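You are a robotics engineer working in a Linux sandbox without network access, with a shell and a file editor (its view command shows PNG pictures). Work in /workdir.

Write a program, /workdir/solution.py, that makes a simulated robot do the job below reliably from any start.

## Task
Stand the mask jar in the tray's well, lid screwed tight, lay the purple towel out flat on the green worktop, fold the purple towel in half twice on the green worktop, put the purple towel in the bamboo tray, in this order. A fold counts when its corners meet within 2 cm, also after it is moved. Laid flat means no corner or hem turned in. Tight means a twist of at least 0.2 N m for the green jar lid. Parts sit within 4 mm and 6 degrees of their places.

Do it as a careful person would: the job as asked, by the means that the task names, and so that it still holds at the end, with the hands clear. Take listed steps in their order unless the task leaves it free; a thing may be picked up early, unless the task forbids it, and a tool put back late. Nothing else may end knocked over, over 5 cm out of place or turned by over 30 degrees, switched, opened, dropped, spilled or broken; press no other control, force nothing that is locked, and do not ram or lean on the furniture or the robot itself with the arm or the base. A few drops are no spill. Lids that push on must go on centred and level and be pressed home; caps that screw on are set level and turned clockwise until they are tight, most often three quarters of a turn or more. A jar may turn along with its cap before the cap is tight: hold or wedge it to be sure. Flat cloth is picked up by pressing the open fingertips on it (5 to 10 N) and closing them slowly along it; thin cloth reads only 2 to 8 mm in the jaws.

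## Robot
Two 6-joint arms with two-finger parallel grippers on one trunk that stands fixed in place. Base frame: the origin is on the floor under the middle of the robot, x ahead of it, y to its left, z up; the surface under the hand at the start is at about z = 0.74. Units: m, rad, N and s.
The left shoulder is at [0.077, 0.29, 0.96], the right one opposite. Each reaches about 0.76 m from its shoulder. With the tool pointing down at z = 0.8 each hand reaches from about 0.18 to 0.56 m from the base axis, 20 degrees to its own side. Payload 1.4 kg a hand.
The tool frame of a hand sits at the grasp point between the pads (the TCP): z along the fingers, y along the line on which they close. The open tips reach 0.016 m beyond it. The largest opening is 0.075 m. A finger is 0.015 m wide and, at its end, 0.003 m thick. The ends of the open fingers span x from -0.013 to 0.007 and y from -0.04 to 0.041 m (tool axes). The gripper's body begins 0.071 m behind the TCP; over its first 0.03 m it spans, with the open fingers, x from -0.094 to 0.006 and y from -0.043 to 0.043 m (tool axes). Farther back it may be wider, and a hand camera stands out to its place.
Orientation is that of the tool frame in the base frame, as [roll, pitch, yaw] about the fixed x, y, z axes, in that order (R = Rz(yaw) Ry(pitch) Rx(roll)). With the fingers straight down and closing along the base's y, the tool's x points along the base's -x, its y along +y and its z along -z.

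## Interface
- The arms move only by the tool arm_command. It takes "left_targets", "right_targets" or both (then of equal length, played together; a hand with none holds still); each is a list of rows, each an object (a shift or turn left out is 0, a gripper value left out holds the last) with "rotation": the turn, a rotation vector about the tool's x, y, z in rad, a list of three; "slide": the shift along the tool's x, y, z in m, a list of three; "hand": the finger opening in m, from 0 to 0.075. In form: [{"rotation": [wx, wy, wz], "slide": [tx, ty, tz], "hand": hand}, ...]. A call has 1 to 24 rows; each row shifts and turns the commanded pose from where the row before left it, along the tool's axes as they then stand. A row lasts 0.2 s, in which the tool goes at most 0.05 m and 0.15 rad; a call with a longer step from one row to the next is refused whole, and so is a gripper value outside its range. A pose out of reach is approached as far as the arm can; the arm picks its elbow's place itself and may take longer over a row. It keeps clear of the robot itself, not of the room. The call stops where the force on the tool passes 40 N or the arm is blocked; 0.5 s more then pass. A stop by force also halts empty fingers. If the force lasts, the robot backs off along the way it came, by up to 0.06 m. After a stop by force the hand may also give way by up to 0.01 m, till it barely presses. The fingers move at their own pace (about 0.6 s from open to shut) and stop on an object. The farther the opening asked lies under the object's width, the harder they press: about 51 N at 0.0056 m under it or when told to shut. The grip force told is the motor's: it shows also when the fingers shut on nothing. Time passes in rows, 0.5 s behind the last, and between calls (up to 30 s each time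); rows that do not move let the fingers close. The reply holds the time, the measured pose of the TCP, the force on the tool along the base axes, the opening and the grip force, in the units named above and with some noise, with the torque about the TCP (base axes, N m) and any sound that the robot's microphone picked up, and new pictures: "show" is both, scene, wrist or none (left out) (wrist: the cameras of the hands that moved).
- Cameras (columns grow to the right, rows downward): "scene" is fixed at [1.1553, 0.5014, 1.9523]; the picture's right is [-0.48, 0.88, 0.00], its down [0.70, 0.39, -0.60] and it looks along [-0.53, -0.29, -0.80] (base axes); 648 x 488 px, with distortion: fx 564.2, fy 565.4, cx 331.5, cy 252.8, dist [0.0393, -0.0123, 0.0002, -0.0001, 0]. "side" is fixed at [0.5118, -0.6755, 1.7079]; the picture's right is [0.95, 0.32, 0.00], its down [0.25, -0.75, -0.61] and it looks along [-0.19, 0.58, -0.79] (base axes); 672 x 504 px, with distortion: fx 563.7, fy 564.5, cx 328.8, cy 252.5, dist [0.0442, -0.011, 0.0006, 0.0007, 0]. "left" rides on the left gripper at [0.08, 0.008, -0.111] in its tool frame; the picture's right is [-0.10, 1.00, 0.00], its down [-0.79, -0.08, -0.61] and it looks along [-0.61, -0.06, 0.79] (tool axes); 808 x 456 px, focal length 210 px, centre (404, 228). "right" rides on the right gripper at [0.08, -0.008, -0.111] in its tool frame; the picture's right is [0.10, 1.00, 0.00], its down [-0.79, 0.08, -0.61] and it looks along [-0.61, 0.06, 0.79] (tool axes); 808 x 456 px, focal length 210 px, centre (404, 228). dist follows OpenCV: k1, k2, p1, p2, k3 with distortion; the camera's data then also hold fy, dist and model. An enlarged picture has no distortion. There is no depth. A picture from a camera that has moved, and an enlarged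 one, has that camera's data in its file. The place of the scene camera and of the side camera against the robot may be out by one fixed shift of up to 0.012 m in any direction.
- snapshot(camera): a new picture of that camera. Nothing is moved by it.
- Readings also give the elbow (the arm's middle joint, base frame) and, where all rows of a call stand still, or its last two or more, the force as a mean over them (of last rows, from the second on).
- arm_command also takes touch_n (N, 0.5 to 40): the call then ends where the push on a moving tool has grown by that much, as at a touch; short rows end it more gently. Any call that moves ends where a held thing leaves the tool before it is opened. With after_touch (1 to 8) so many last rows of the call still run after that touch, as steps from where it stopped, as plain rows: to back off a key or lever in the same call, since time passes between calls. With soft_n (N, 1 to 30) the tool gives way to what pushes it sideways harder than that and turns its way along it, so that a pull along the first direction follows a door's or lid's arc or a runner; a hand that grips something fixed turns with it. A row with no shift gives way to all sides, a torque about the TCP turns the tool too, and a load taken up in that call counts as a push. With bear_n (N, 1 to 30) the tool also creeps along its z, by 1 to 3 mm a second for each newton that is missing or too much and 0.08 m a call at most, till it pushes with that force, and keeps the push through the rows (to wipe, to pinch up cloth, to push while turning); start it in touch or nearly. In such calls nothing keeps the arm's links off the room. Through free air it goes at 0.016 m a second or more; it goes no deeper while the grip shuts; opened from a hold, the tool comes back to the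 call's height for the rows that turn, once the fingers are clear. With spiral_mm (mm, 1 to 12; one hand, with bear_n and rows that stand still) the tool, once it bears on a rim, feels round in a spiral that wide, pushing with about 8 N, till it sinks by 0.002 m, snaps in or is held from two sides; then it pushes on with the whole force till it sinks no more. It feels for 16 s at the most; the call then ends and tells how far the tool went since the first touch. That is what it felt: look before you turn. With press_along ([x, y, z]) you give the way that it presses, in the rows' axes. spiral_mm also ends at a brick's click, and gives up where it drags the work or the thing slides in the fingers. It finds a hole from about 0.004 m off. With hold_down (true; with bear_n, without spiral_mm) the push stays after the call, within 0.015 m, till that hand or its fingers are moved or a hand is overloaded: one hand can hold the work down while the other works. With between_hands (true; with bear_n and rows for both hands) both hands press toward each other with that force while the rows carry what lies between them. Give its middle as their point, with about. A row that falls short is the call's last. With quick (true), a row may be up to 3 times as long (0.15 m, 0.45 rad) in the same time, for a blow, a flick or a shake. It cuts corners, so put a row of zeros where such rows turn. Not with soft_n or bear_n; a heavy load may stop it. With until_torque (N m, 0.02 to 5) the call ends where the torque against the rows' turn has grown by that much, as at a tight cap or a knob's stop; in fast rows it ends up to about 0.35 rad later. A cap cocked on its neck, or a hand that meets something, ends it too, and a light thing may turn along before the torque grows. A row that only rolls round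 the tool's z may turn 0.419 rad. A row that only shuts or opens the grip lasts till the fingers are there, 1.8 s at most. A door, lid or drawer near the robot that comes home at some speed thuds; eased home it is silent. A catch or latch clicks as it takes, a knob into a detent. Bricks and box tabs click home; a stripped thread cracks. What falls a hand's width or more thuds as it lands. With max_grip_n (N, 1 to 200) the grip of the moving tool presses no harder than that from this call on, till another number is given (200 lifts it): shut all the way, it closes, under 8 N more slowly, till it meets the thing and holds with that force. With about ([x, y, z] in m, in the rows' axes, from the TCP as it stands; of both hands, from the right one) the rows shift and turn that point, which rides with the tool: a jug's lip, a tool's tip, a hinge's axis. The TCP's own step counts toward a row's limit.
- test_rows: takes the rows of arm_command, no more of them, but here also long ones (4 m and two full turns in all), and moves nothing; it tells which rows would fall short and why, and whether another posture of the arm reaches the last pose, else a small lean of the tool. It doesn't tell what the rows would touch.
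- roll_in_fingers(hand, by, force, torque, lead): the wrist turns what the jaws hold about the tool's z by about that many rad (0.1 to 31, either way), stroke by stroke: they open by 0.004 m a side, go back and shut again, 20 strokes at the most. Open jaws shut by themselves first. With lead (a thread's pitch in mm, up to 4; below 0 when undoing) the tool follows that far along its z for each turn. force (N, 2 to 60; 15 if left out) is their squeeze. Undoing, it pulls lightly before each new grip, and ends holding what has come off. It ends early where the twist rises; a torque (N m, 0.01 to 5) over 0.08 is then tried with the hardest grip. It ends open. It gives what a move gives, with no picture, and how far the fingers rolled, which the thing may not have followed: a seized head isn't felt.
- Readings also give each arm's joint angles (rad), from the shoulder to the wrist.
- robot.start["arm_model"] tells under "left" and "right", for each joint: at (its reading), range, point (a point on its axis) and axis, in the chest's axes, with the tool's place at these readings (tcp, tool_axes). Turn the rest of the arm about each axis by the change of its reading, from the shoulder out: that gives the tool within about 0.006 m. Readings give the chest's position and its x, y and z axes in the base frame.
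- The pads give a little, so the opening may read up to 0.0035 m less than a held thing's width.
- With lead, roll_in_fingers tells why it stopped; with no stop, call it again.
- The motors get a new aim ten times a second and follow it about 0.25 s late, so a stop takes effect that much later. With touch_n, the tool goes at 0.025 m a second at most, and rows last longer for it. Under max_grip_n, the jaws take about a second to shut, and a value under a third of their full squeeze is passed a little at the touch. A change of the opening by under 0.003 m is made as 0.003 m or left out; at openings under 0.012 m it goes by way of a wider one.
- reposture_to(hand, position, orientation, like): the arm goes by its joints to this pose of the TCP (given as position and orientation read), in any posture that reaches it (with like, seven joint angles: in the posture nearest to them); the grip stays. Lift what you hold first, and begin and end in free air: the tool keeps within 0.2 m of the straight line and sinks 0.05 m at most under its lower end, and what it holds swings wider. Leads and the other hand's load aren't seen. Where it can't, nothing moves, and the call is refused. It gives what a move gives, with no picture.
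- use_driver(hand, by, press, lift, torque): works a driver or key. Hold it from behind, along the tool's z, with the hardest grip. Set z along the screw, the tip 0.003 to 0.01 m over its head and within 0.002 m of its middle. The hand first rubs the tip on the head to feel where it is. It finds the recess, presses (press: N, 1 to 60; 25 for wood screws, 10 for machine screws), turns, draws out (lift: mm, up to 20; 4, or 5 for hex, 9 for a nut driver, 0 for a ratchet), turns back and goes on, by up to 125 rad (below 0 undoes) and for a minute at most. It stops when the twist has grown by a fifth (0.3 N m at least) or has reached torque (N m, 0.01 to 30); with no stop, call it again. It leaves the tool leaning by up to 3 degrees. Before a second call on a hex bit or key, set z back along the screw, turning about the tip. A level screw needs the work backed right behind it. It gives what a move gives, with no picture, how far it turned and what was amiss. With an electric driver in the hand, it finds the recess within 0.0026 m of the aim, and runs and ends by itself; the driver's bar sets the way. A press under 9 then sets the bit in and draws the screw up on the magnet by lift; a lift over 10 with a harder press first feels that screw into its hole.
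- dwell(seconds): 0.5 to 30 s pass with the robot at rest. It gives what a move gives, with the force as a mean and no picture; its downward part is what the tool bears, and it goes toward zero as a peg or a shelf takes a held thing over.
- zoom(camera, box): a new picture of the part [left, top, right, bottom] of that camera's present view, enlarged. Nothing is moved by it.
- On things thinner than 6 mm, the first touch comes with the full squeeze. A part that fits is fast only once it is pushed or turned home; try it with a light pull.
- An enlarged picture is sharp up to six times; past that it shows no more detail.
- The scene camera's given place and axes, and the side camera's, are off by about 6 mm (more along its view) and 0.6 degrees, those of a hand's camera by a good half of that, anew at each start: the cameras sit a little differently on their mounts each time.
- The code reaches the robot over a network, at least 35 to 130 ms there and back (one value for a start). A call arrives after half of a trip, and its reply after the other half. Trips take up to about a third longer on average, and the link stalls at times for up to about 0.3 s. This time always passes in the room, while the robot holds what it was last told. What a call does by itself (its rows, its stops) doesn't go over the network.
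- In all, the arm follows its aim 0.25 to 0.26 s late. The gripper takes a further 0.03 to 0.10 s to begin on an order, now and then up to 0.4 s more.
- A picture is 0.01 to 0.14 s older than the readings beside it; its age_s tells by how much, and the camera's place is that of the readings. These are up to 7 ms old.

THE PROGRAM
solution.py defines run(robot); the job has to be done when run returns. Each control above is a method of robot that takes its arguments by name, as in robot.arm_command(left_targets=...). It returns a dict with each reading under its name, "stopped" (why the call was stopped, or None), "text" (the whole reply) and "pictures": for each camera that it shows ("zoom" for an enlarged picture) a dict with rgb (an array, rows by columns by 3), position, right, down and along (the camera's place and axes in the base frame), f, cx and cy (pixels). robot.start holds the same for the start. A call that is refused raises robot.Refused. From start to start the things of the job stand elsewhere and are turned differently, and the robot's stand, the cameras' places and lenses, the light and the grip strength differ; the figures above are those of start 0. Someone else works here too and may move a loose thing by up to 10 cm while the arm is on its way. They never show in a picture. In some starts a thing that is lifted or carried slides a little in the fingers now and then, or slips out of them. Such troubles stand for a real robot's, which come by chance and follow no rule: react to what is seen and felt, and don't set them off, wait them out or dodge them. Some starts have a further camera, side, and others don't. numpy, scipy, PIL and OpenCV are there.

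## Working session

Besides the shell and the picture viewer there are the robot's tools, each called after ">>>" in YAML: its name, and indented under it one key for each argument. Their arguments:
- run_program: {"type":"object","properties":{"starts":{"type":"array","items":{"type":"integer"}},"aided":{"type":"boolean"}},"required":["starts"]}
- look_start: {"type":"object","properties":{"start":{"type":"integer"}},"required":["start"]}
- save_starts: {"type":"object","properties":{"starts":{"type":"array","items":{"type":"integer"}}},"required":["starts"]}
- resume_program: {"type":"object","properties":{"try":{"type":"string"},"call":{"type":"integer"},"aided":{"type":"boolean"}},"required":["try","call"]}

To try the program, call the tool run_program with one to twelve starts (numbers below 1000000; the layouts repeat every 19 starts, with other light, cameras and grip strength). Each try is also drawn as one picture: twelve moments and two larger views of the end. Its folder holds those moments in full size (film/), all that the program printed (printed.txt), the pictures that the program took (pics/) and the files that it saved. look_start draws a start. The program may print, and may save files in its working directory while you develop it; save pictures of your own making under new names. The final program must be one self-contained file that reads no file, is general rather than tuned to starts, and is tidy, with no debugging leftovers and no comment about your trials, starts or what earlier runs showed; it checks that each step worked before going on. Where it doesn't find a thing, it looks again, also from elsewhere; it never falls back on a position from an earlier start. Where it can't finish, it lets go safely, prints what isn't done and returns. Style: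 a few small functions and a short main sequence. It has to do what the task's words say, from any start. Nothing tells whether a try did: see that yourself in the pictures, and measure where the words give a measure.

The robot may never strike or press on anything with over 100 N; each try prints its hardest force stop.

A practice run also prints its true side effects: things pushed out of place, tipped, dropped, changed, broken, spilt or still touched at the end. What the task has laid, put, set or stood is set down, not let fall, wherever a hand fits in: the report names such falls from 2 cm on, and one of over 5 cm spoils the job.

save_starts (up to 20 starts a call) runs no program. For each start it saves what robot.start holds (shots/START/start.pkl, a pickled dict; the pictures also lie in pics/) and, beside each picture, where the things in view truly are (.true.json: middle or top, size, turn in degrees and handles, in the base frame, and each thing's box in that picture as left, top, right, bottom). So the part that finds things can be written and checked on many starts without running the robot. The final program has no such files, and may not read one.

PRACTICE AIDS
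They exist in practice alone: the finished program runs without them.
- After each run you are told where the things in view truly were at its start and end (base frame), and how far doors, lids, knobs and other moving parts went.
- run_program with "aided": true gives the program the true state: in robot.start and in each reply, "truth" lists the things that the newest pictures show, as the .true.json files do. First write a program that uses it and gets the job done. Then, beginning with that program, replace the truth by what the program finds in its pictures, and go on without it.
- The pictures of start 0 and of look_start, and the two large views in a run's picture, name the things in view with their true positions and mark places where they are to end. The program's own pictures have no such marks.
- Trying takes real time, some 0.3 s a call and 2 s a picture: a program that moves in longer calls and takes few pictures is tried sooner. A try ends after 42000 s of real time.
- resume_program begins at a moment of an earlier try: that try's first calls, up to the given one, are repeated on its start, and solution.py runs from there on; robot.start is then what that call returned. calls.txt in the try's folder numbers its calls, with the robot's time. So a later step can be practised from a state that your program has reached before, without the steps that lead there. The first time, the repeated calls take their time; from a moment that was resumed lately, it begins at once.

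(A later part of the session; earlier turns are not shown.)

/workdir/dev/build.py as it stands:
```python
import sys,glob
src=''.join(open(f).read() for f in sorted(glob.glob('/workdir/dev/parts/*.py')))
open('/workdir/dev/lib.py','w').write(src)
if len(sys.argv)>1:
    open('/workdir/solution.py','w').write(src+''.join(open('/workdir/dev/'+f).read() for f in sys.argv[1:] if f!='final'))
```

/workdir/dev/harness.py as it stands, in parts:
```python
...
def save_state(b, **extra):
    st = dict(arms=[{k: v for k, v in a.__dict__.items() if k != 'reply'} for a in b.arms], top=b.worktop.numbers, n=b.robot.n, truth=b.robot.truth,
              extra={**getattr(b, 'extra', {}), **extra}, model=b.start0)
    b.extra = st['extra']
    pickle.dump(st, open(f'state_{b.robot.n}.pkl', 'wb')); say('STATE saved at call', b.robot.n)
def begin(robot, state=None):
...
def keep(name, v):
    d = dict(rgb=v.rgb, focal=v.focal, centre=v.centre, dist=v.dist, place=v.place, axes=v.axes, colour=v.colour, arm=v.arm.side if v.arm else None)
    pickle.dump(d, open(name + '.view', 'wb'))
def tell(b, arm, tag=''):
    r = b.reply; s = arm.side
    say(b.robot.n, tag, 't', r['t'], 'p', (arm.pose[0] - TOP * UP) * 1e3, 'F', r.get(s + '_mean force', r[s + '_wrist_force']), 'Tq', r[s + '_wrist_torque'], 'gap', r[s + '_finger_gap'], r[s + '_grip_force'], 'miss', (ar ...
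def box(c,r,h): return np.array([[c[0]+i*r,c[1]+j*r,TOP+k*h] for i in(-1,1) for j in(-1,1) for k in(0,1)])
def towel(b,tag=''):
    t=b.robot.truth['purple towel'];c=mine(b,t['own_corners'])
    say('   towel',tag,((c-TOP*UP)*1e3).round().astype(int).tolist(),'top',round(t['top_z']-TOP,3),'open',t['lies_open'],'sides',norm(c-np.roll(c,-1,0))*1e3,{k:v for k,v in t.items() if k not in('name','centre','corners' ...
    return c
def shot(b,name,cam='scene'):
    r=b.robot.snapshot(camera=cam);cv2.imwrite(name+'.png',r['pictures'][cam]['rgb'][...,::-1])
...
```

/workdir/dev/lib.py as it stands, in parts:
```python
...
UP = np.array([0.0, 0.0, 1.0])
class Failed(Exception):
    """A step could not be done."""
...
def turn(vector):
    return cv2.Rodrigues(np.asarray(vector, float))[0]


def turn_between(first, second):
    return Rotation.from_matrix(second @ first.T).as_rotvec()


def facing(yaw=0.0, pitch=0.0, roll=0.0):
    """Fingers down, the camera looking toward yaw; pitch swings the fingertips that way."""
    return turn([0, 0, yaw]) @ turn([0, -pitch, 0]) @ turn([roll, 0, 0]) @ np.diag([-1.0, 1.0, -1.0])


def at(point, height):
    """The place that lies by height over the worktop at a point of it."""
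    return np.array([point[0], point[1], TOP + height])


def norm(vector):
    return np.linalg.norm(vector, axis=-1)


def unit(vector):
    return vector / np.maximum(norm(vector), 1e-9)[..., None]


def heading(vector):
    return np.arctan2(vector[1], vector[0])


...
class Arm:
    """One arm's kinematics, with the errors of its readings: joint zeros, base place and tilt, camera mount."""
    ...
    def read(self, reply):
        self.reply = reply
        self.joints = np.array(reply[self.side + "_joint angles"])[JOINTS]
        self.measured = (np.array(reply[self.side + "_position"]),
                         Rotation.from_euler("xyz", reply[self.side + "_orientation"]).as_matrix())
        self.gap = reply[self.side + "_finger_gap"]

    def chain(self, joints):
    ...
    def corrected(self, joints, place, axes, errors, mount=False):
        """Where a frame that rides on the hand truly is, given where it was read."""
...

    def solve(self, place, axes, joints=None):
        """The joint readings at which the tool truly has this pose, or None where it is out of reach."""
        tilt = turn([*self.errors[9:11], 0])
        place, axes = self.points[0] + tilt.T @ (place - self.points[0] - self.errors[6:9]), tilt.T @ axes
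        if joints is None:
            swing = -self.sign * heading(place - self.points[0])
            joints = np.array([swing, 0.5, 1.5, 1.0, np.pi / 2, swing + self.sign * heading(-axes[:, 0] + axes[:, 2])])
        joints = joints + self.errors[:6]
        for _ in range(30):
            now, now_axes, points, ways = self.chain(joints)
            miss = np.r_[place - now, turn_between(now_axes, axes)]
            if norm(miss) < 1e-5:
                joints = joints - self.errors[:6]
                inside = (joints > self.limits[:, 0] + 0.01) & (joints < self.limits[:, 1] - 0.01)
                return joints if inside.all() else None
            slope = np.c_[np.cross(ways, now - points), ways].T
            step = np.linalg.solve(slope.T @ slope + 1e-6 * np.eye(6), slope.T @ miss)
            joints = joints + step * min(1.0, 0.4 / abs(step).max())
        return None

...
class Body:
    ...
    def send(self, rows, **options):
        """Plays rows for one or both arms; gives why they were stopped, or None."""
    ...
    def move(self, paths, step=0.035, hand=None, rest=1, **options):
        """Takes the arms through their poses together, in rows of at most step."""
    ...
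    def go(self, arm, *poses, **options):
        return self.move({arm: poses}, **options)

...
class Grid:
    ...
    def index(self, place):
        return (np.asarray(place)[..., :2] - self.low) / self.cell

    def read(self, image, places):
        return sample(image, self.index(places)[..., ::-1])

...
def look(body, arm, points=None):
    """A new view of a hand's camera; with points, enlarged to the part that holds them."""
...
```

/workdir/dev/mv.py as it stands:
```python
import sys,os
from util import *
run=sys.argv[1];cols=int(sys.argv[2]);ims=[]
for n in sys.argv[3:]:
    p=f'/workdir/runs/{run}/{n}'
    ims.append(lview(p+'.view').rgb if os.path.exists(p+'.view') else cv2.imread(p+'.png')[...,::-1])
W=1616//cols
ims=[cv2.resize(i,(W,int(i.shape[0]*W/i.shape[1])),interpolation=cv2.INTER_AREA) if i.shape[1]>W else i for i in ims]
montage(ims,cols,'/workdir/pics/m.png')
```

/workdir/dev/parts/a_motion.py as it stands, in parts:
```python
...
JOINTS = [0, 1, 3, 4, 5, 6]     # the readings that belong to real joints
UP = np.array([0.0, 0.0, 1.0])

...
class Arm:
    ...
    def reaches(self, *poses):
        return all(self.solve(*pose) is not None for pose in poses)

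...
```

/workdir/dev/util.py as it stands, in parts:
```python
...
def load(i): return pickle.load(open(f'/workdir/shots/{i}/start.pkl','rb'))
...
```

>>> resume_program:
  try: "runs/013_start13"
  call: 81
  aided: true

```text
start 13: the program ran to its end; ended at 163 s after 32 calls; force stops 0; side effects: none; picture: runs/014_start13/film.png
truly, at the start (base frame, m): mask jar middle [0.328, 0.376, 0.764], turned -78.0 degrees; green jar lid middle [0.495, 0.354, 0.747], turned 57.0 degrees; purple towel middle [0.368, 0.01, 0.766], its own corners [[0.296, -0.061, 0.743], [0.461, -0.083, 0.743], [0.45, 0.109, 0.743], [0.284, -0.035, 0.769]], 26% lying open; green worktop top [0.435, -0.012, 0.74], turned -90.0 degrees; tray top [0.301, -0.348, 0.745], turned -90.0 degrees; compact lid middle [0.305, 0.57, 0.814], turned to -0.0 degrees (shut 0.0, open 115.0); blush compact middle [0.305, 0.57, 0.805], turned -90.0 degrees; tester wipe middle [0.404, 0.517, 0.804], its own corners [[0.373, 0.55, 0.803], [0.375, 0.49, 0.803], [0.435, 0.484, 0.803], [0.433, 0.544, 0.803]], 100% lying open; stray mascara middle [0.395, 0.63, 0.86], turned 0.0 degrees; tester brush middle [0.338, 0.687, 0.808], turned 86.0 degrees; bamboo tray middle [0.337, -0.348, 0.753], turned -90.0 degrees; tester brush middle [0.338, 0.727, 0.808], turned 86.0 degrees; glass cloth middle [0.538, 0.588, 0.803], its own corners [[0.459, 0.66, 0.804], [0.467, 0.512, 0.803], [0.614, 0.517, 0.803], [0.606, 0.665, 0.803]], 100% lying open
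truly, at the end (base frame, m): mask jar middle [0.328, 0.376, 0.764], turned -78.0 degrees; green jar lid middle [0.495, 0.354, 0.747], turned 57.0 degrees; purple towel middle [0.495, 0.038, 0.749], its own corners [[0.617, -0.128, 0.745], [0.544, -0.142, 0.743], [0.478, 0.225, 0.748], [0.559, 0.228, 0.746]], 53% lying open; green worktop top [0.435, -0.012, 0.74], turned -90.0 degrees; tray top [0.301, -0.348, 0.745], turned -90.0 degrees; bamboo tray middle [0.337, -0.348, 0.753], turned -90.0 degrees; polish shaker cord middle [0.834, -0.032, 0.952]; polish shaker plug middle [0.792, -0.04, 1.04], turned 90.0 degrees
truly, parts that move: compact lid turns from 0 (shut) to 115 (open) degrees: -0 at the start, -0 to -0 on the way, -0 at the end
```

```bash
cd /workdir/dev; cat ../runs/014_start13/dev.txt | cut -c1-400; python3 mv.py 014_start13 2 s1 side0 s2 side1
```

```text
   towel  [[496, -178, 15], [544, -193, 3], [556, 238, 5], [528, 231, 15]] top 0.029 open 0.43 sides [ 51.7 431.1  30.5 410.2] {}
87 pressed t 119.9 p [456.5 129.   23.9] F [-3.4, 1.4, 7.7] Tq [-0.02, -0.06, 0.02] gap 0.0397 0.1 miss [ 1.6 -1.  19.9]
88 shut t 125.4 p [457.9 127.1  24. ] F [-0.51, 0.47, 7.41] Tq [-0.02, -0.09, -0.04] gap 0.0037 14.7 miss [ 3.  -2.9 20. ]
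89 wait t 126.2 p [457.9 127.1  24. ] F [-0.5, 0.19, 7.41] Tq [0.01, -0.13, 0.0] gap 0.0037 14.6 miss [ 3.  -2.9 20. ]
90 up t 127.6 p [452.9 130.8  34.5] F [1.0, -0.9, -1.1] Tq [-0.01, -0.02, 0.02] gap 0.0034 12.6 miss [-2.1  0.8 -5.5]
91 up t 129.2 p [454.2 130.1 113.2] F [-0.5, -0.2, -1.1] Tq [-0.02, -0.02, 0.03] gap 0.0034 12.9 miss [-0.8  0.1 -6.8]
   towel  [[493, -164, 15], [542, -174, 3], [446, 213, 4], [526, 251, 3]] top 0.1 open 0.41 sides [ 51.4 399.   88.6 416.4] {}
   towel  [[617, -167, 5], [542, -173, 3], [464, 240, 7], [549, 256, 6]] top 0.039 open 0.57 sides [ 75.3 420.5  86.5 428.6] {}
101 pressed t 143.7 p [457.2  19.2  25.6] F [0.3, 1.7, 6.1] Tq [-0.05, -0.01, 0.01] gap 0.0605 0.1 miss [ 2.3 -0.7 21.6]
102 shut t 146.3 p [459.   17.7  27. ] F [1.99, -0.97, 6.68] Tq [0.08, 0.03, 0.05] gap 0.0096 28.5 miss [ 4.1 -2.2 23. ]
103 wait t 147.6 p [459.1  16.9  26.8] F [2.93, -1.31, 6.9] Tq [0.06, -0.02, 0.0] gap 0.0087 34.4 miss [ 4.1 -3.  22.8]
104 up t 148.9 p [455.8  18.7  36.4] F [-1.6, 2.1, -0.3] Tq [-0.06, -0.02, -0.03] gap 0.0087 33.8 miss [ 0.8 -1.3 -3.6]
  ! 105 arm_command ['left hand out of reach, approached as far as the arm can: row 4 (row 4: joint 4 at its end (1 is at the shoulder); short by 0.018 m and 0.0 rad)']
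105 up t 150.3 p [455.6  19.3 103.7] F [-1.3, 1.1, 0.8] Tq [-0.04, -0.03, 0.0] gap 0.0087 33.6 miss [  0.7  -0.6 -16.3]
   towel  [[599, -125, 4], [525, -131, 3], [468, 213, 8], [549, 219, 6]] top 0.105 open 0.48 sides [ 74.2 348.9  81.2 347.8] {}
   towel  [[612, -129, 5], [539, -143, 3], [474, 224, 8], [555, 227, 6]] top 0.039 open 0.53 sides [ 74.4 372.9  81.1 360.7] {}
```

View /workdir/pics/m.png

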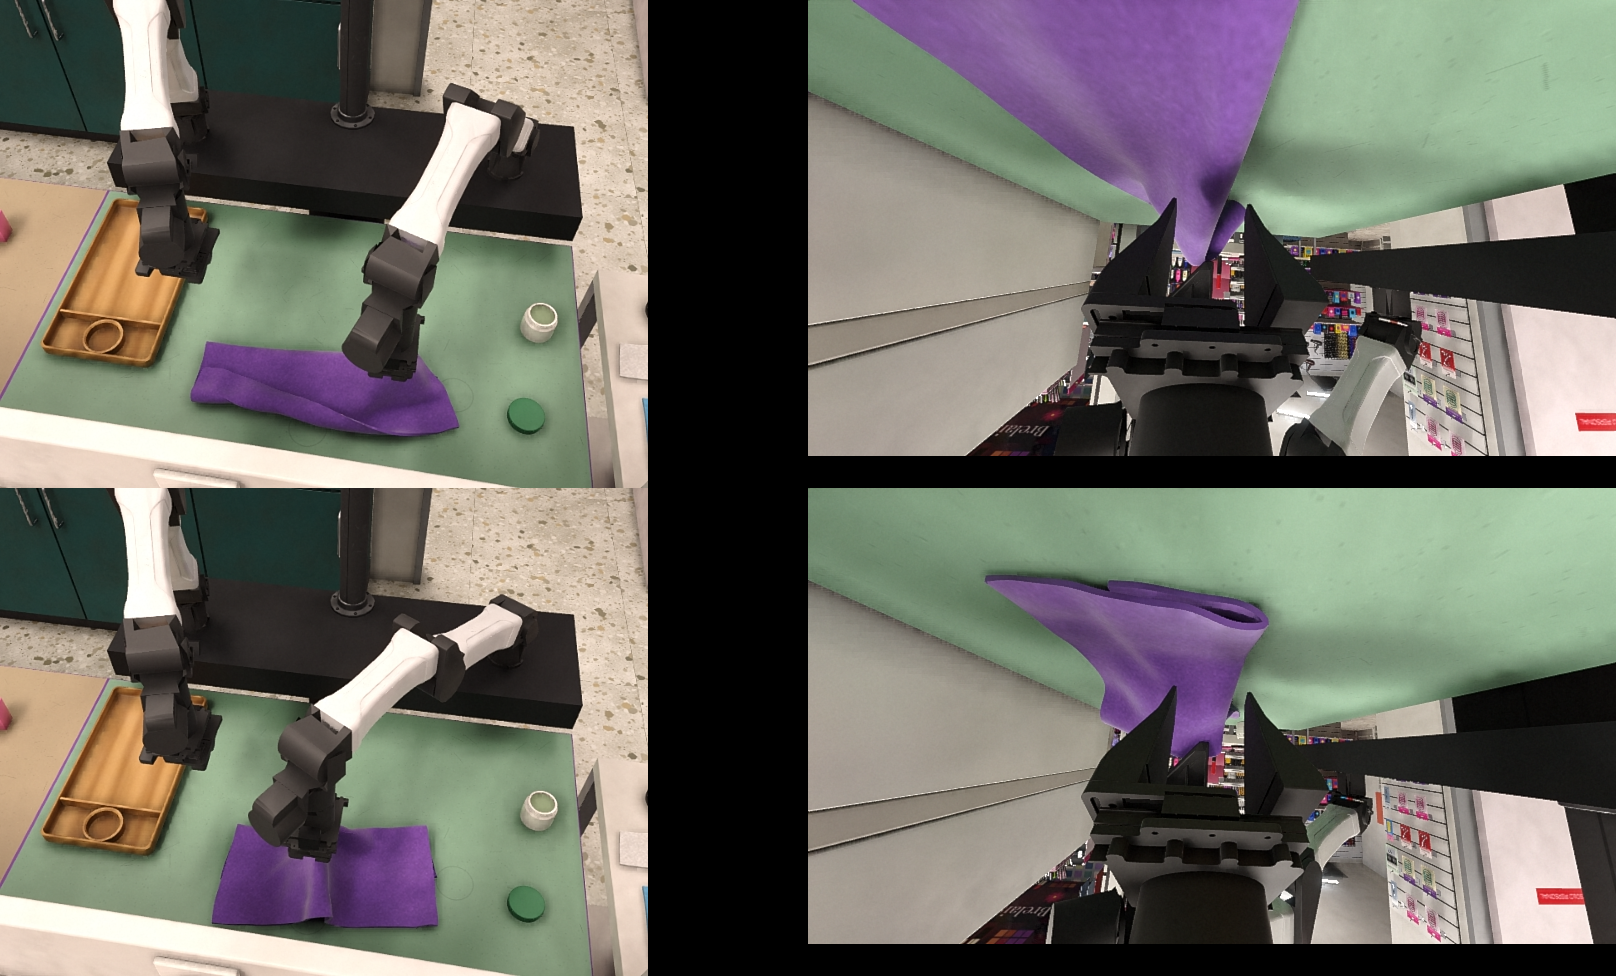

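```bash
cd /workdir/dev; cat >> harness.py <<'EOF'
def depth(a,p,force): return force*norm(np.array(p[:2])-a.points[1][:2])**2/60
def pinch1(b,spots,opening=.05,force=8,layers=1,grip=30,above=.06):
    h=.018+.003*layers
    b.move({a:[(at(p,above),F)] for a,(p,F) in spots.items()},hand=opening,rest=0)
    b.move({a:[(at(p,h+.012),F),(at(p,h-depth(a,p,force)),F)] for a,(p,F) in spots.items()},rest=1,step=.015)
    for a in spots: tell(b,a,'pressed')
    b.send({a:[{'hand':0},{}] for a in spots},max_grip_n=grip)
    for a in spots: tell(b,a,'shut')
EOF
cat > exp14.py <<'EOF'
def run(robot):
    b=begin(robot,'/workdir/runs/013_start13/state_58.pkl');L,R=b.arms
    shot(b,'s0');c=towel(b)
    P={R:(c[0,:2]+c[1,:2])/2+[0,.014],L:(c[2,:2]+c[3,:2])/2-[0,.014]}
    F=lambda a,r=0:turn([0,r,0])@facing(-a.sign*np.pi/2)
    pinch1(b,{a:(P[a],F(a)) for a in b.arms},opening=.045)
    for a in b.arms: keep('p'+a.side,look(b,a,box(P[a],.08,.02)))
    def both(*path,**k): return b.move({a:[(at([x if x else P[a][0],P[a][1]],h),F(a,r)) for x,h,r in path] for a in b.arms},**k)
    both((0,.04,0),(0,.17,0),step=.025,rest=1);shot(b,'s1');towel(b);tell(b,L);tell(b,R)
    both((.26,.17,0),step=.035,rest=3);shot(b,'s2');towel(b)
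    both((.32,.13,0),(.42,.04,.3),(.45,.03,.5),step=.025,rest=1);shot(b,'s3');towel(b);tell(b,L);tell(b,R)
    b.send({a:[{'hand':.03}] for a in b.arms});
    both((.48,.06,.5),(.42,.2,0),rest=1);shot(b,'s4');c=towel(b)
    for a in b.arms: keep('r'+a.side,look(b,a,box(P[a]-[.05,a.sign*.05],.12,.02)))
    save_state(b)
    p=c[:,:2].mean(0);p[0]=(p[0]+.45)/2
    b.go(L,(at([.35,.35],.2),facing()))
    pinch1(b,{R:(p,facing())},opening=.06,layers=2,force=10);shot(b,'s5');towel(b)
    b.go(R,(at(p,.04),facing()),(at([.36,-.02],.26),facing(0,.3)),step=.025,rest=2);shot(b,'s6');towel(b);tell(b,R)
    b.go(R,(at([.36,.0],.26),facing(0,.3)),(at([.36,-.07],.2),facing(0,.2)),(at([.36,-.2],.05),facing(0,0,-.4)),(at([.36,-.23],.035),facing(0,0,-.5)),step=.025,rest=1);shot(b,'s7');towel(b);tell(b,R)
    b.send({R:[{'hand':.04}]});b.go(R,(at([.36,-.25],.08),facing(0,0,-.5)),(at([.38,-.12],.2),facing()));shot(b,'s8');towel(b);keep('end',look(b,R,box([.36,-.12],.15,.02)))
    save_state(b)
EOF
python3 build.py harness.py exp14.py
```

```text
(no output)
```

>>> resume_program:
  try: "runs/013_start13"
  call: 58
  aided: true

```text
start 13: the program ran to its end; ended at 133 s after 35 calls; force stops 1, the hardest at 44 N; side effects: none; picture: runs/015_start13/film.png
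truly, at the start (base frame, m): mask jar middle [0.328, 0.376, 0.764], turned -78.0 degrees; green jar lid middle [0.495, 0.354, 0.747], turned 57.0 degrees; purple towel middle [0.368, 0.01, 0.766], its own corners [[0.296, -0.061, 0.743], [0.461, -0.083, 0.743], [0.45, 0.109, 0.743], [0.284, -0.035, 0.769]], 26% lying open; green worktop top [0.435, -0.012, 0.74], turned -90.0 degrees; tray top [0.301, -0.348, 0.745], turned -90.0 degrees; compact lid middle [0.305, 0.57, 0.814], turned to -0.0 degrees (shut 0.0, open 115.0); blush compact middle [0.305, 0.57, 0.805], turned -90.0 degrees; tester wipe middle [0.404, 0.517, 0.804], its own corners [[0.373, 0.55, 0.803], [0.375, 0.49, 0.803], [0.435, 0.484, 0.803], [0.433, 0.544, 0.803]], 100% lying open; stray mascara middle [0.395, 0.63, 0.86], turned 0.0 degrees; tester brush middle [0.338, 0.687, 0.808], turned 86.0 degrees; bamboo tray middle [0.337, -0.348, 0.753], turned -90.0 degrees; tester brush middle [0.338, 0.727, 0.808], turned 86.0 degrees; glass cloth middle [0.538, 0.588, 0.803], its own corners [[0.459, 0.66, 0.804], [0.467, 0.512, 0.803], [0.614, 0.517, 0.803], [0.606, 0.665, 0.803]], 100% lying open
truly, at the end (base frame, m): mask jar middle [0.328, 0.376, 0.764], turned -78.0 degrees; green jar lid middle [0.495, 0.354, 0.747], turned 57.0 degrees; purple towel middle [0.399, 0.029, 0.746], its own corners [[0.337, -0.184, 0.743], [0.366, -0.188, 0.743], [0.335, 0.238, 0.743], [0.322, 0.243, 0.743]], 53% lying open; green worktop top [0.435, -0.012, 0.74], turned -90.0 degrees; tray top [0.301, -0.348, 0.745], turned -90.0 degrees; tester wipe middle [0.404, 0.517, 0.804], its own corners [[0.373, 0.55, 0.803], [0.375, 0.49, 0.803], [0.435, 0.484, 0.803], [0.433, 0.544, 0.803]], 100% lying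 open; blush compact middle [0.305, 0.57, 0.805], turned -90.0 degrees; compact lid middle [0.305, 0.57, 0.814], turned to -0.0 degrees (shut 0.0, open 115.0); glass cloth middle [0.538, 0.588, 0.803], its own corners [[0.459, 0.66, 0.804], [0.467, 0.512, 0.803], [0.614, 0.517, 0.803], [0.606, 0.665, 0.803]], 100% lying open; stray mascara middle [0.395, 0.63, 0.86], turned 0.0 degrees; bamboo tray middle [0.337, -0.348, 0.753], turned -90.0 degrees; tester brush middle [0.338, 0.687, 0.808], turned 86.0 degrees; tester brush middle [0.338, 0.727, 0.808], turned 86.0 degrees; polish shaker plug middle [0.792, -0.04, 1.04], turned 90.0 degrees
truly, parts that move: compact lid turns from 0 (shut) to 115 (open) degrees: -0 at the start, -0 to -0 on the way, -0 at the end
```

```bash
cd /workdir/dev; ls ../runs | tail -2; cat ../runs/015_start13/dev.txt | cut -c1-300; python3 mv.py 015_start13 3 s1 s3 s4 rleft rright s6 s7 s8 end
```

```text
014_start13
015_start13
   towel  [[275, -181, 3], [548, -189, 4], [558, 237, 9], [290, 256, 3]] top 0.011 open 0.99 sides [273.1 426.1 268.7 437.2] {}
61 pressed t 98.9 p [427.  233.8  20.4] F [-3.3, 0.0, 10.4] Tq [-0.04, 0.2, 0.01] gap 0.045 0.0 miss [ 3.2  1.4 16.3]
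61 pressed t 98.9 p [ 414.5 -170.8   20. ] F [-2.0, -0.5, 7.2] Tq [0.01, 0.09, -0.01] gap 0.0453 0.3 miss [ 2.8  0.1 15.9]
62 shut t 102.0 p [429.3 234.   20.2] F [-1.42, -0.28, 8.63] Tq [-0.02, 0.04, -0.02] gap 0.0043 31.0 miss [ 5.5  1.6 16.2]
62 shut t 102.0 p [ 417.3 -170.9   20.5] F [-1.1, -0.05, 7.39] Tq [0.02, 0.03, -0.02] gap 0.0043 33.1 miss [ 5.6 -0.  16.4]
   towel  [[419, -189, 29], [433, -186, 42], [439, 239, 26], [432, 243, 28]] top 0.163 open 0.13 sides [ 19.3 425.3   8.3 432.2] {}
68  t 104.7 p [424.1 232.2 165.8] F [0.0, 0.1, -1.8] Tq [0.06, -0.07, 0.01] gap 0.0043 31.1 miss [ 0.3 -0.4 -4.2]
68  t 104.7 p [ 413.  -172.8  166.4] F [-0.3, 0.3, -2.2] Tq [-0.05, -0.08, -0.04] gap 0.0043 32.0 miss [ 1.2 -1.8 -3.7]
   towel  [[263, -190, 34], [278, -187, 47], [268, 239, 28], [260, 241, 30]] top 0.166 open 0.14 sides [ 20.1 426.6   8.5 431. ] {}
  ! 71 arm_command ['left hand out of reach, approached as far as the arm can: row 11 (row 11: joint 4 at its end (1 is at the shoulder); short by 0.004 m and 0.017 rad)', 'right hand out of reach, approached as far as the arm can: row 11 (row 11: joint 4 at its end (1 is at the shoulder); short by 
   towel  [[336, -189, 4], [366, -190, 3], [338, 243, 3], [326, 248, 3]] top 0.029 open 0.5 sides [ 30.  434.   13.  437.1] {}
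72  t 110.1 p [450.  232.1  33.2] F [-5.0, 1.5, 1.2] Tq [0.0, -0.14, 0.01] gap 0.0043 30.2 miss [-0.  -0.4  3. ]
72  t 110.1 p [ 456.8 -164.5   30.5] F [-9.3, -2.1, 0.4] Tq [0.08, -0.37, -0.09] gap 0.0043 32.1 miss [6.8 6.5 0.6]
  ! 74 arm_command ['left hand out of reach, approached as far as the arm can: row 1 (row 1: joint 4 at its end (1 is at the shoulder); short by 0.018 m and 0.017 rad)', 'right hand out of reach, approached as far as the arm can: row 1 (row 1: joint 4 at its end (1 is at the shoulder); short by 0.01
   towel  [[336, -189, 4], [365, -191, 3], [336, 242, 3], [324, 247, 3]] top 0.032 open 0.52 sides [ 29.1 434.   13.  436.2] {}
STATE saved at call 79
  ! 81 arm_command ['right hand out of reach, approached as far as the arm can: row 1 (row 1: joint 4 at its end (1 is at the shoulder); short by 0.012 m and 0.052 rad)']
82 pressed t 119.5 p [ 452.8 -156.8   22.2] F [6.3, 1.0, 19.6] Tq [0.1, -0.52, 0.0] gap 0.0598 0.1 miss [  60.7 -186.5   27.3]
83 shut t 122.5 p [ 453.9 -157.6   16.8] F [3.56, 0.27, 17.97] Tq [-0.04, 0.14, 0.0] gap 0.0133 27.3 miss [  61.8 -187.3   22. ]
   towel  [[343, -188, 3], [373, -190, 3], [332, 239, 3], [320, 244, 3]] top 0.025 open 0.52 sides [ 30.1 431.1  13.  432.7] {}
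  ! 85 arm_command ['right hand out of reach, approached as far as the arm can: row 5 (row 5: joint 4 at its end (1 is at the shoulder); short by 0.022 m and 0.035 rad)']
   towel  [[342, -191, 4], [372, -191, 3], [332, 239, 3], [320, 244, 3]] top 0.03 open 0.52 sides [ 30.  432.   13.  435.6] {}
86  t 124.2 p [ 460.5 -158.9   26.8] F [-7.3, -3.7, -0.3] Tq [0.1, -0.35, -0.02] gap 0.0124 26.0 miss [ 102.3 -140.4 -240.1]
  ! 87 arm_command ['right hand out of reach, approached as far as the arm can: row 4 (row 4: joint 4 at its end (1 is at the shoulder); short by 0.008 m and 0.017 rad)', 'stopped in row 5 (right hand): the force on the tool passed its limit at 44 N (the readings are from after the stop); the comman
   towel  [[342, -189, 3], [371, -191, 3], [331, 237, 3], [318, 242, 3]] top 0.028 open 0.53 sides [ 29.1 430.   13.9 431.7] {}
88  t 125.7 p [ 460.7 -164.2   21.6] F [5.6, 2.4, 4.6] Tq [0.07, -0.03, 0.0] gap 0.0112 30.8 miss [0. 0. 0.]
   towel  [[332, -185, 3], [361, -189, 3], [331, 237, 3], [318, 242, 3]] top 0.023 open 0.53 sides [ 29.3 427.1  13.9 427.3] {}
STATE saved at call 93
```

View /workdir/pics/m.png

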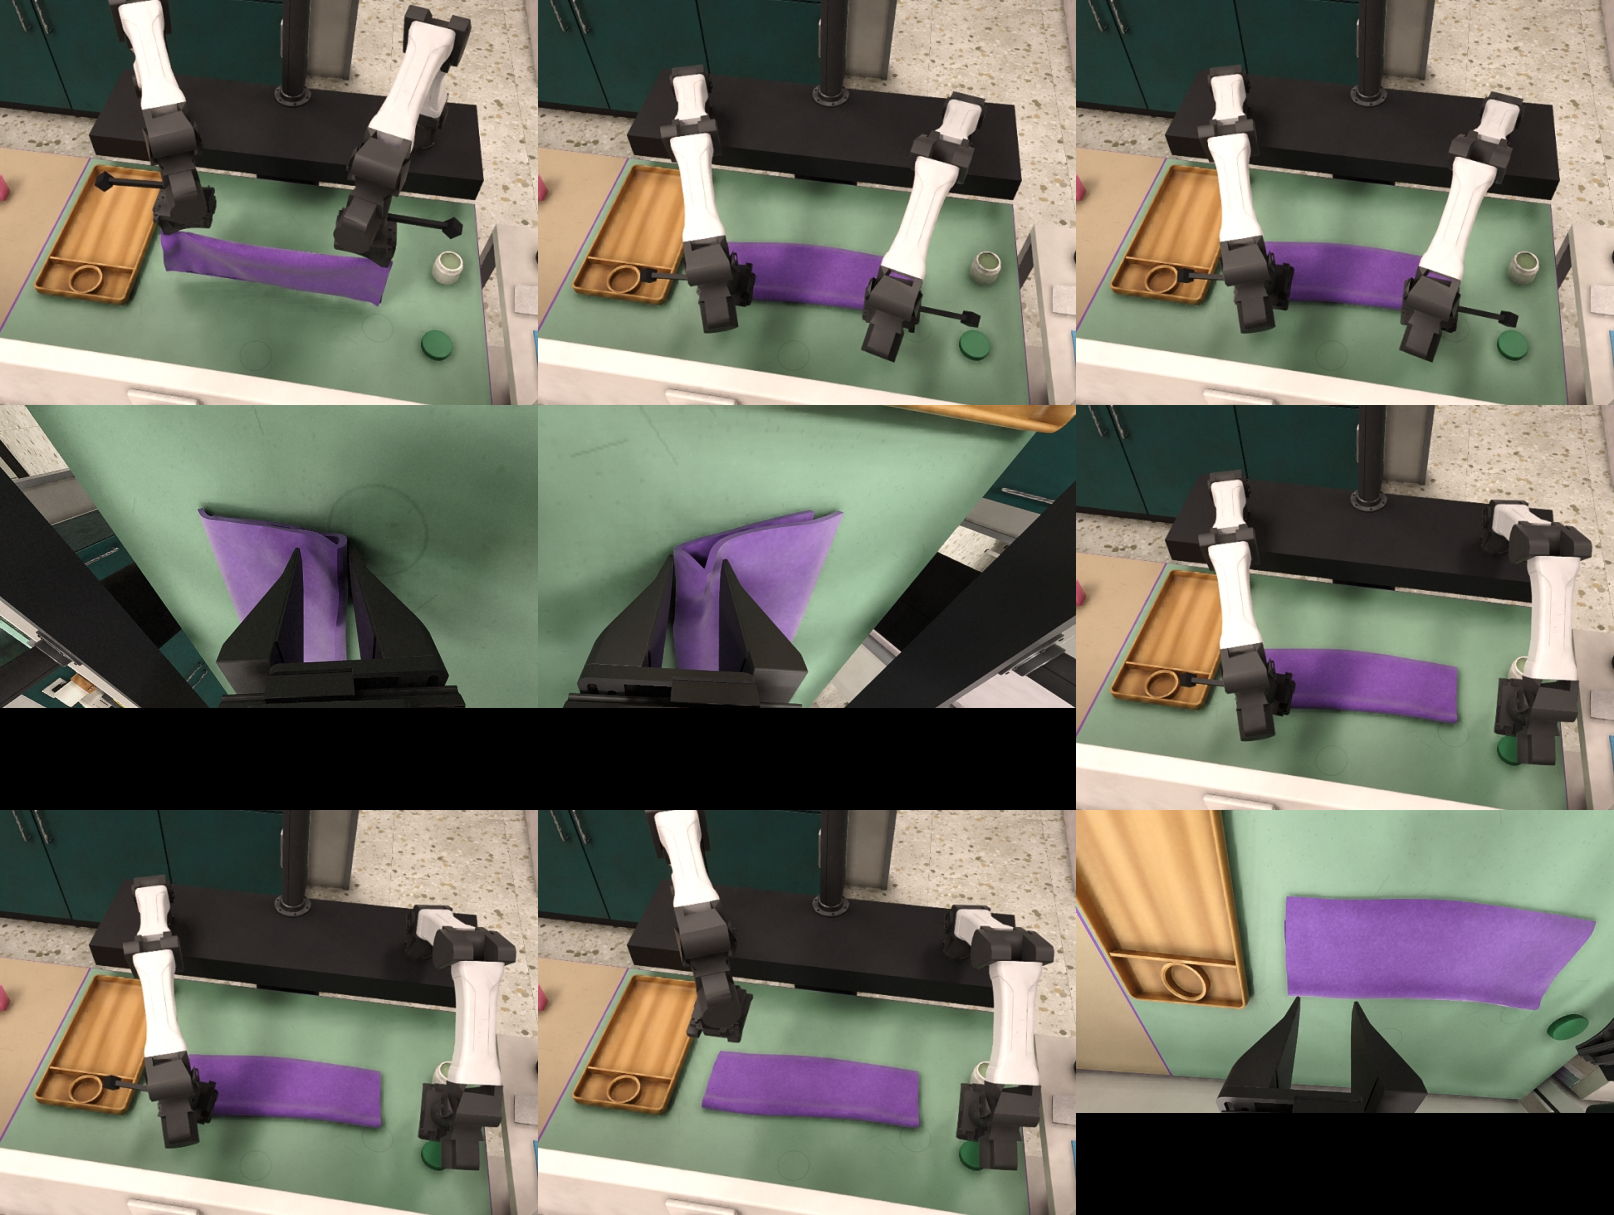

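```bash
cd /workdir/dev; python3 - <<'EOF'
s=open('parts/a_motion.py').read()
a=s.index("    def solve(self, place, axes, joints=None):")
new='''    def solve(self, place, axes, margin=0.02):
        """The joint readings at which the tool truly has this pose, or None where it is out of reach."""
        tilt = turn([*self.errors[9:11], 0])
        place, axes = self.points[0] + tilt.T @ (place - self.points[0] - self.errors[6:9]), tilt.T @ axes
        wrist = place - 0.044 * axes[:, 0] - 0.186 * axes[:, 2] - self.points[0]
        swing = heading(wrist)
        x, y, z = (turn([0, 0, -swing]) @ axes).T
        joints = np.array([-self.sign * swing, 0.5, 1.5, 1.0 - np.arctan2(z[0], -z[2]),
                           np.pi / 2 - self.sign * np.arcsin(z[1]), self.sign * np.arctan2(-x[1], y[1])])
        for _ in range(30):
            now, now_axes, points, ways = self.chain(joints)
            miss = np.r_[place - now, turn_between(now_axes, axes)]
            if norm(miss) < 1e-5:
                joints = joints - self.errors[:6]
                inside = (joints > self.limits[:, 0] + margin) & (joints < self.limits[:, 1] - margin)
                return joints if inside.all() else None
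            slope = np.c_[np.cross(ways, now - points), ways].T
            step = np.linalg.solve(slope.T @ slope + 1e-6 * np.eye(6), slope.T @ miss)
            joints = joints + step * min(1.0, 0.4 / abs(step).max())
        return None

    def reaches(self, *poses):
        return all(self.solve(*pose, margin=0.06) is not None for pose in poses)

    def lean(self, place, axes):
        """The axes with the fingertips swung outward no more than it takes to reach the place."""
        across = np.cross(unit((place - self.points[0]) * [1, 1, 0]), UP)
        for angle in np.arange(0, 1.5, 0.04):
            if self.reaches((place, turn(angle * across) @ axes)):
                return turn(angle * across) @ axes
        raise Failed(f"the {self.side} hand can't reach {np.round(place, 2)}")

    def rows_to(self, poses):
        """The rows that lead the commanded pose through these true poses, and the pose at which they leave it."""
        rows, aim = [], self.aim
        for place, axes in poses:
            joints = self.solve(place, axes)
            goal = self.chain(self.solve(place, self.lean(place, axes)) if joints is None else joints)[:2]
            rows.append({"slide": (aim[1].T @ (goal[0] - aim[0])).tolist(),
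                         "rotation": (aim[1].T @ turn_between(aim[1], goal[1])).tolist()})
            aim = goal
        return rows, aim

    @property
    def aimed(self):
        return self.corrected(self.joints, *self.aim, self.errors)

    def give(self, place, force):
        """How far below a surface the soft arm has to be aimed to press on it with this force."""
        return force * norm(np.array(place[:2]) - self.points[1, :2]) ** 2 / 60


def blend(first, second, share):
    return first[0] + share * (second[0] - first[0]), turn(share * turn_between(first[1], second[1])) @ first[1]


def fill_in(paths, step):
    """The arms' paths with poses put between, so that they keep pace and no row is longer than step."""
    poses, last = {arm: [] for arm in paths}, {arm: arm.aimed for arm in paths}
    for goals in zip(*paths.values()):
        goals = dict(zip(paths, goals))
        count = max(max(norm(goal[0] - last[arm][0]), norm(turn_between(last[arm][1], goal[1])) * 0.27) / step
                    for arm, goal in goals.items())
        count = max(1, int(np.ceil(count)))
        for arm, goal in goals.items():
            poses[arm] += [blend(last[arm], goal, (i + 1) / count) for i in range(count)]
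        last = goals
    return poses


class Body:
    """The robot, moved in true poses."""

    def __init__(self, robot):
        self.robot = robot
        self.left, self.right = self.arms = Arm("left", robot.start), Arm("right", robot.start)
        self.reply = robot.start

    def other(self, arm):
        return self.right if arm is self.left else self.left

    def take(self, reply):
        self.reply = reply
        for arm in self.arms:
            arm.read(reply)
        return reply

    def send(self, rows, **options):
        """Plays rows for one or both arms; gives why they were cut short, or None."""
        for first in range(0, max(map(len, rows.values())), 24):
            targets = {arm.side + "_targets": part[first:first + 24] for arm, part in rows.items()}
            reply = self.take(self.robot.arm_command(**targets, **options))
            if reply["stopped"] or "approached as far as" in reply["text"]:
                for arm in rows:
                    arm.aim = arm.measured
                return reply["stopped"] or "out of reach"
        return None

    def move(self, paths, step=0.035, hand=None, rest=1, **options):
        """Takes the arms through their poses together. hand: an opening, or those at the start and the end."""
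        for _ in range(6):
            plans = {arm: arm.rows_to(poses) for arm, poses in fill_in(paths, step).items()}
            if all(norm(row["slide"]) < 0.049 and norm(row["rotation"]) < 0.148 for rows, _ in plans.values() for row in rows):
                break
            step *= 0.8
        else:
            raise Failed("no smooth path was found")
        for arm, (rows, aim) in plans.items():
            arm.aim = aim
            if hand is not None:
                for row, opening in zip(rows, np.linspace(*np.broadcast_to(hand, 2), len(rows) + 1)[1:]):
                    row["hand"] = float(opening)
        return self.send({arm: rows + [{}] * rest for arm, (rows, _) in plans.items()}, **options)

    def go(self, arm, *poses, **options):
        return self.move({arm: poses}, **options)

    def grip(self, arms, opening, force=200):
        return self.send({arm: [{"hand": opening}] for arm in arms}, max_grip_n=force)
'''
open('parts/a_motion.py','w').write(s[:a]+new)
EOF
python3 build.py; cat > tik.py <<'EOF'
from lib import *
from util import load
import time
st=load(13);rng=np.random.default_rng(0)
for side in('left','right'):
    A=Arm(side,st);bad=0;n=0;t=time.time();its=[]
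    for i in range(600):
        q=np.array([rng.uniform(-.8,1.2),rng.uniform(-.5,1.4),rng.uniform(.6,2.7),rng.uniform(-1.2,1.5),rng.uniform(.3,2.8),rng.uniform(-2,2)])
        p,R=A.chain(q)[:2]
        if p[2]<.75 or p[2]>1.25 or p[0]<.15 or R[2,2]>.3: continue
        n+=1;j=A.solve(p,R)
        if j is None or abs(j-q).max()>.01: bad+=1;its.append((q.round(2),None if j is None else j.round(2)))
    print(side,n,bad,(time.time()-t)/n);print(its[:4])
A=Arm('left',st)
for r in(.4,.45,.47,.5): print(A.solve(at([.077+r,.29],.02),facing(0,.2)))
EOF
python3 tik.py
```

```text
left 307 0 0.0014329888533303327
[]
right 285 0 0.0015281284064577337
[]
[0.02338571 0.77858718 1.63957619 0.5235239  1.57547706 0.02296098]
[0.02093185 0.95226175 1.3059197  0.68349523 1.57498964 0.02055597]
[0.02008846 1.03577002 1.14267376 0.76322952 1.57482211 0.01972936]
[0.01894331 1.19684923 0.82368642 0.92113325 1.57459463 0.01860701]
```

```bash
cd /workdir/dev; python3 - <<'EOF'
s=open('parts/a_motion.py').read()
s=s.replace('''            joints = self.solve(place, axes)
            goal = self.chain(self.solve(place, self.lean(place, axes)) if joints is None else joints)[:2]
''','''            goal = self.chain(self.solve(place, self.lean(place, axes)))[:2]
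''')
s=s.replace('''    def solve(self, place, axes, margin=0.02):''','''    def solve(self, place, axes):''')
s=s.replace('''(joints > self.limits[:, 0] + margin) & (joints < self.limits[:, 1] - margin)
                return joints if inside.all() else None''','''(joints > self.limits[:, 0] + 0.04) & (joints < self.limits[:, 1] - 0.04)
                return joints if inside.all() and joints[2] > STRAIGHTEST else None''')
s=s.replace("self.solve(*pose, margin=0.06)","self.solve(*pose)")
s=s.replace('''UP = np.array''','''STRAIGHTEST = 0.55              # the least elbow reading that is used
UP = np.array''')
open('parts/a_motion.py','w').write(s)
EOF
cat > exp15.py <<'EOF'
def run(robot):
    b=begin(robot,'/workdir/runs/013_start13/state_58.pkl');L,R=b.arms
    shot(b,'s0');c=towel(b)
    far={R:c[1,:2],L:c[2,:2]}
    P={a:far[a]+[-.032,-a.sign*.014] for a in b.arms}
    F=lambda a,r=0:turn([0,r,0])@facing(-a.sign*np.pi/2)
    pinch1(b,{a:(P[a],F(a)) for a in b.arms},opening=.045)
    for a in b.arms: keep('p'+a.side,look(b,a,box(P[a],.08,.02)))
    def both(*path,**k): return b.move({a:[(at([x if x else P[a][0],P[a][1]],h),F(a,r)) for x,h,r in path] for a in b.arms},**k)
    both((0,.04,0),(.48,.2,0),(.52,.31,0),step=.03,rest=2);shot(b,'s1');towel(b);tell(b,L);tell(b,R)
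    both((.44,.26,0),(.31,.13,0),step=.03,rest=1);shot(b,'s2');c=towel(b)
    for a in b.arms: keep('q'+a.side,look(b,a))
    xe={R:c[0,0],L:c[3,0]};ye={R:c[0,1],L:c[3,1]}
    def fin(*path,**k): return b.move({a:[(at([xe[a]+dx,ye[a]-a.sign*.014],h),F(a)) for dx,h in path] for a in b.arms},**k)
    fin((-.11,.105),(-.07,.06),step=.025);shot(b,'s3');towel(b)
    for a in b.arms: keep('r'+a.side,look(b,a))
    fin((-.052,.035),(-.052,.016),step=.015);shot(b,'s4');towel(b);tell(b,L);tell(b,R)
    fin((-.028,.016),step=.006,hand=(.004,.05));shot(b,'s5');towel(b);tell(b,L);tell(b,R)
    fin((-.028,.06),(-.06,.16));shot(b,'s6');c=towel(b)
    for a in b.arms: keep('t'+a.side,look(b,a,box([xe[a]-.06,ye[a]],.1,.02)))
    save_state(b)
EOF
python3 build.py harness.py exp15.py
```

```text
(no output)
```

>>> resume_program:
  try: "runs/013_start13"
  call: 58
  aided: true

```text
start 13: the program ran to its end; ended at 118 s after 28 calls; force stops 0; side effects: none; picture: runs/016_start13/film.png
truly, at the start (base frame, m): mask jar middle [0.328, 0.376, 0.764], turned -78.0 degrees; green jar lid middle [0.495, 0.354, 0.747], turned 57.0 degrees; purple towel middle [0.368, 0.01, 0.766], its own corners [[0.296, -0.061, 0.743], [0.461, -0.083, 0.743], [0.45, 0.109, 0.743], [0.284, -0.035, 0.769]], 26% lying open; green worktop top [0.435, -0.012, 0.74], turned -90.0 degrees; tray top [0.301, -0.348, 0.745], turned -90.0 degrees; compact lid middle [0.305, 0.57, 0.814], turned to -0.0 degrees (shut 0.0, open 115.0); blush compact middle [0.305, 0.57, 0.805], turned -90.0 degrees; tester wipe middle [0.404, 0.517, 0.804], its own corners [[0.373, 0.55, 0.803], [0.375, 0.49, 0.803], [0.435, 0.484, 0.803], [0.433, 0.544, 0.803]], 100% lying open; stray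 mascara middle [0.395, 0.63, 0.86], turned 0.0 degrees; tester brush middle [0.338, 0.687, 0.808], turned 86.0 degrees; bamboo tray middle [0.337, -0.348, 0.753], turned -90.0 degrees; tester brush middle [0.338, 0.727, 0.808], turned 86.0 degrees; glass cloth middle [0.538, 0.588, 0.803], its own corners [[0.459, 0.66, 0.804], [0.467, 0.512, 0.803], [0.614, 0.517, 0.803], [0.606, 0.665, 0.803]], 100% lying open
truly, at the end (base frame, m): mask jar middle [0.328, 0.376, 0.764], turned -78.0 degrees; green jar lid middle [0.495, 0.354, 0.747], turned 57.0 degrees; purple towel middle [0.377, 0.024, 0.747], its own corners [[0.445, -0.194, 0.743], [0.434, -0.18, 0.749], [0.434, 0.238, 0.751], [0.451, 0.24, 0.75]], 52% lying open; green worktop top [0.435, -0.012, 0.74], turned -90.0 degrees; tray top [0.301, -0.348, 0.745], turned -90.0 degrees; bamboo tray middle [0.337, -0.348, 0.753], turned -90.0 degrees; tester wipe middle [0.404, 0.517, 0.804], its own corners [[0.373, 0.55, 0.803], [0.375, 0.49, 0.803], [0.435, 0.484, 0.803], [0.433, 0.544, 0.803]], 100% lying open; compact lid middle [0.305, 0.57, 0.814], turned to -0.0 degrees (shut 0.0, open 115.0); blush compact middle [0.305, 0.57, 0.805], turned -90.0 degrees; stray mascara middle [0.395, 0.63, 0.86], turned 0.0 degrees; glass cloth middle [0.538, 0.588, 0.803], its own corners [[0.459, 0.66, 0.804], [0.467, 0.512, 0.803], [0.614, 0.517, 0.803], [0.606, 0.665, 0.803]], 100% lying open
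truly, parts that move: compact lid turns from 0 (shut) to 115 (open) degrees: -0 at the start, -0 to -0 on the way, -0 at the end
```

```bash
cd /workdir/dev; cat ../runs/016_start13/dev.txt | cut -c1-300; python3 mv.py 016_start13 3 pleft qleft rleft s2 s6 tleft qright rright tright
```

```text
   towel  [[275, -181, 3], [548, -189, 4], [558, 237, 9], [290, 256, 3]] top 0.011 open 0.99 sides [273.1 426.1 268.7 437.2] {}
61 pressed t 99.1 p [528.7 224.1  20.5] F [-3.6, 0.6, 9.5] Tq [-0.06, 0.11, 0.0] gap 0.045 0.1 miss [ 3.   1.4 27.6]
61 pressed t 99.1 p [ 519.1 -173.1   19.8] F [-3.4, -0.6, 8.3] Tq [0.05, 0.16, 0.04] gap 0.0453 0.1 miss [ 3.   2.  26.4]
62 shut t 102.2 p [530.8 224.2  20.3] F [-2.46, 0.32, 8.49] Tq [-0.09, -0.01, 0.01] gap 0.0043 31.4 miss [ 5.1  1.5 27.4]
62 shut t 102.2 p [ 522.  -173.5   20.3] F [-1.75, 0.11, 8.53] Tq [0.01, 0.03, 0.01] gap 0.0047 31.9 miss [ 5.8  1.6 26.9]
   towel  [[540, -193, 61], [540, -181, 276], [534, 230, 277], [509, 237, 64]] top 0.302 open 0.16 sides [215.3 411.1 214.6 431.2] {}
68  t 106.1 p [515.3 220.6 305.5] F [-4.29, 0.68, -3.29] Tq [-0.04, 0.09, -0.02] gap 0.0043 30.6 miss [-4.7 -2.2 -4.6]
68  t 106.1 p [ 517.6 -172.7  306.2] F [-1.88, -0.28, -1.4] Tq [-0.02, 0.12, 0.02] gap 0.0047 30.8 miss [-2.4  2.5 -3.9]
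   towel  [[441, -193, 3], [333, -188, 100], [327, 233, 100], [434, 243, 10]] top 0.128 open 0.53 sides [145.3 421.1 140.2 436.1] {}
   towel  [[441, -193, 3], [390, -187, 32], [377, 236, 31], [434, 243, 10]] top 0.059 open 0.53 sides [ 59.  423.2  61.1 436.1] {}
   towel  [[441, -193, 3], [414, -184, 11], [399, 236, 5], [440, 240, 10]] top 0.022 open 0.52 sides [ 29.6 420.3  41.5 433.1] {}
78  t 113.4 p [383.7 225.2  23.9] F [-1.8, -0.5, 4.9] Tq [-0.09, -0.08, 0.01] gap 0.0043 29.7 miss [ 1.9 -3.8  7.9]
78  t 113.4 p [ 394.2 -175.2   24.8] F [-0.8, 1.1, 3.1] Tq [-0.01, -0.04, 0.0] gap 0.0047 30.6 miss [5.  3.7 9. ]
   towel  [[440, -195, 3], [427, -182, 9], [431, 238, 4], [448, 240, 8]] top 0.023 open 0.52 sides [ 19.3 420.   17.6 435.1] {}
80  t 115.3 p [402.9 225.9  24.2] F [-3.0, -1.3, 6.0] Tq [-0.01, -0.01, 0.01] gap 0.0499 0.1 miss [-2.9 -3.1  8.2]
80  t 115.3 p [ 411.  -177.5   23.6] F [-2.8, 0.6, 3.8] Tq [-0.02, 0.08, -0.02] gap 0.0505 0.1 miss [-2.3  1.6  7.6]
   towel  [[440, -195, 3], [429, -181, 9], [430, 237, 11], [447, 239, 10]] top 0.025 open 0.52 sides [ 18.8 418.   17.1 434.1] {}
STATE saved at call 86
```

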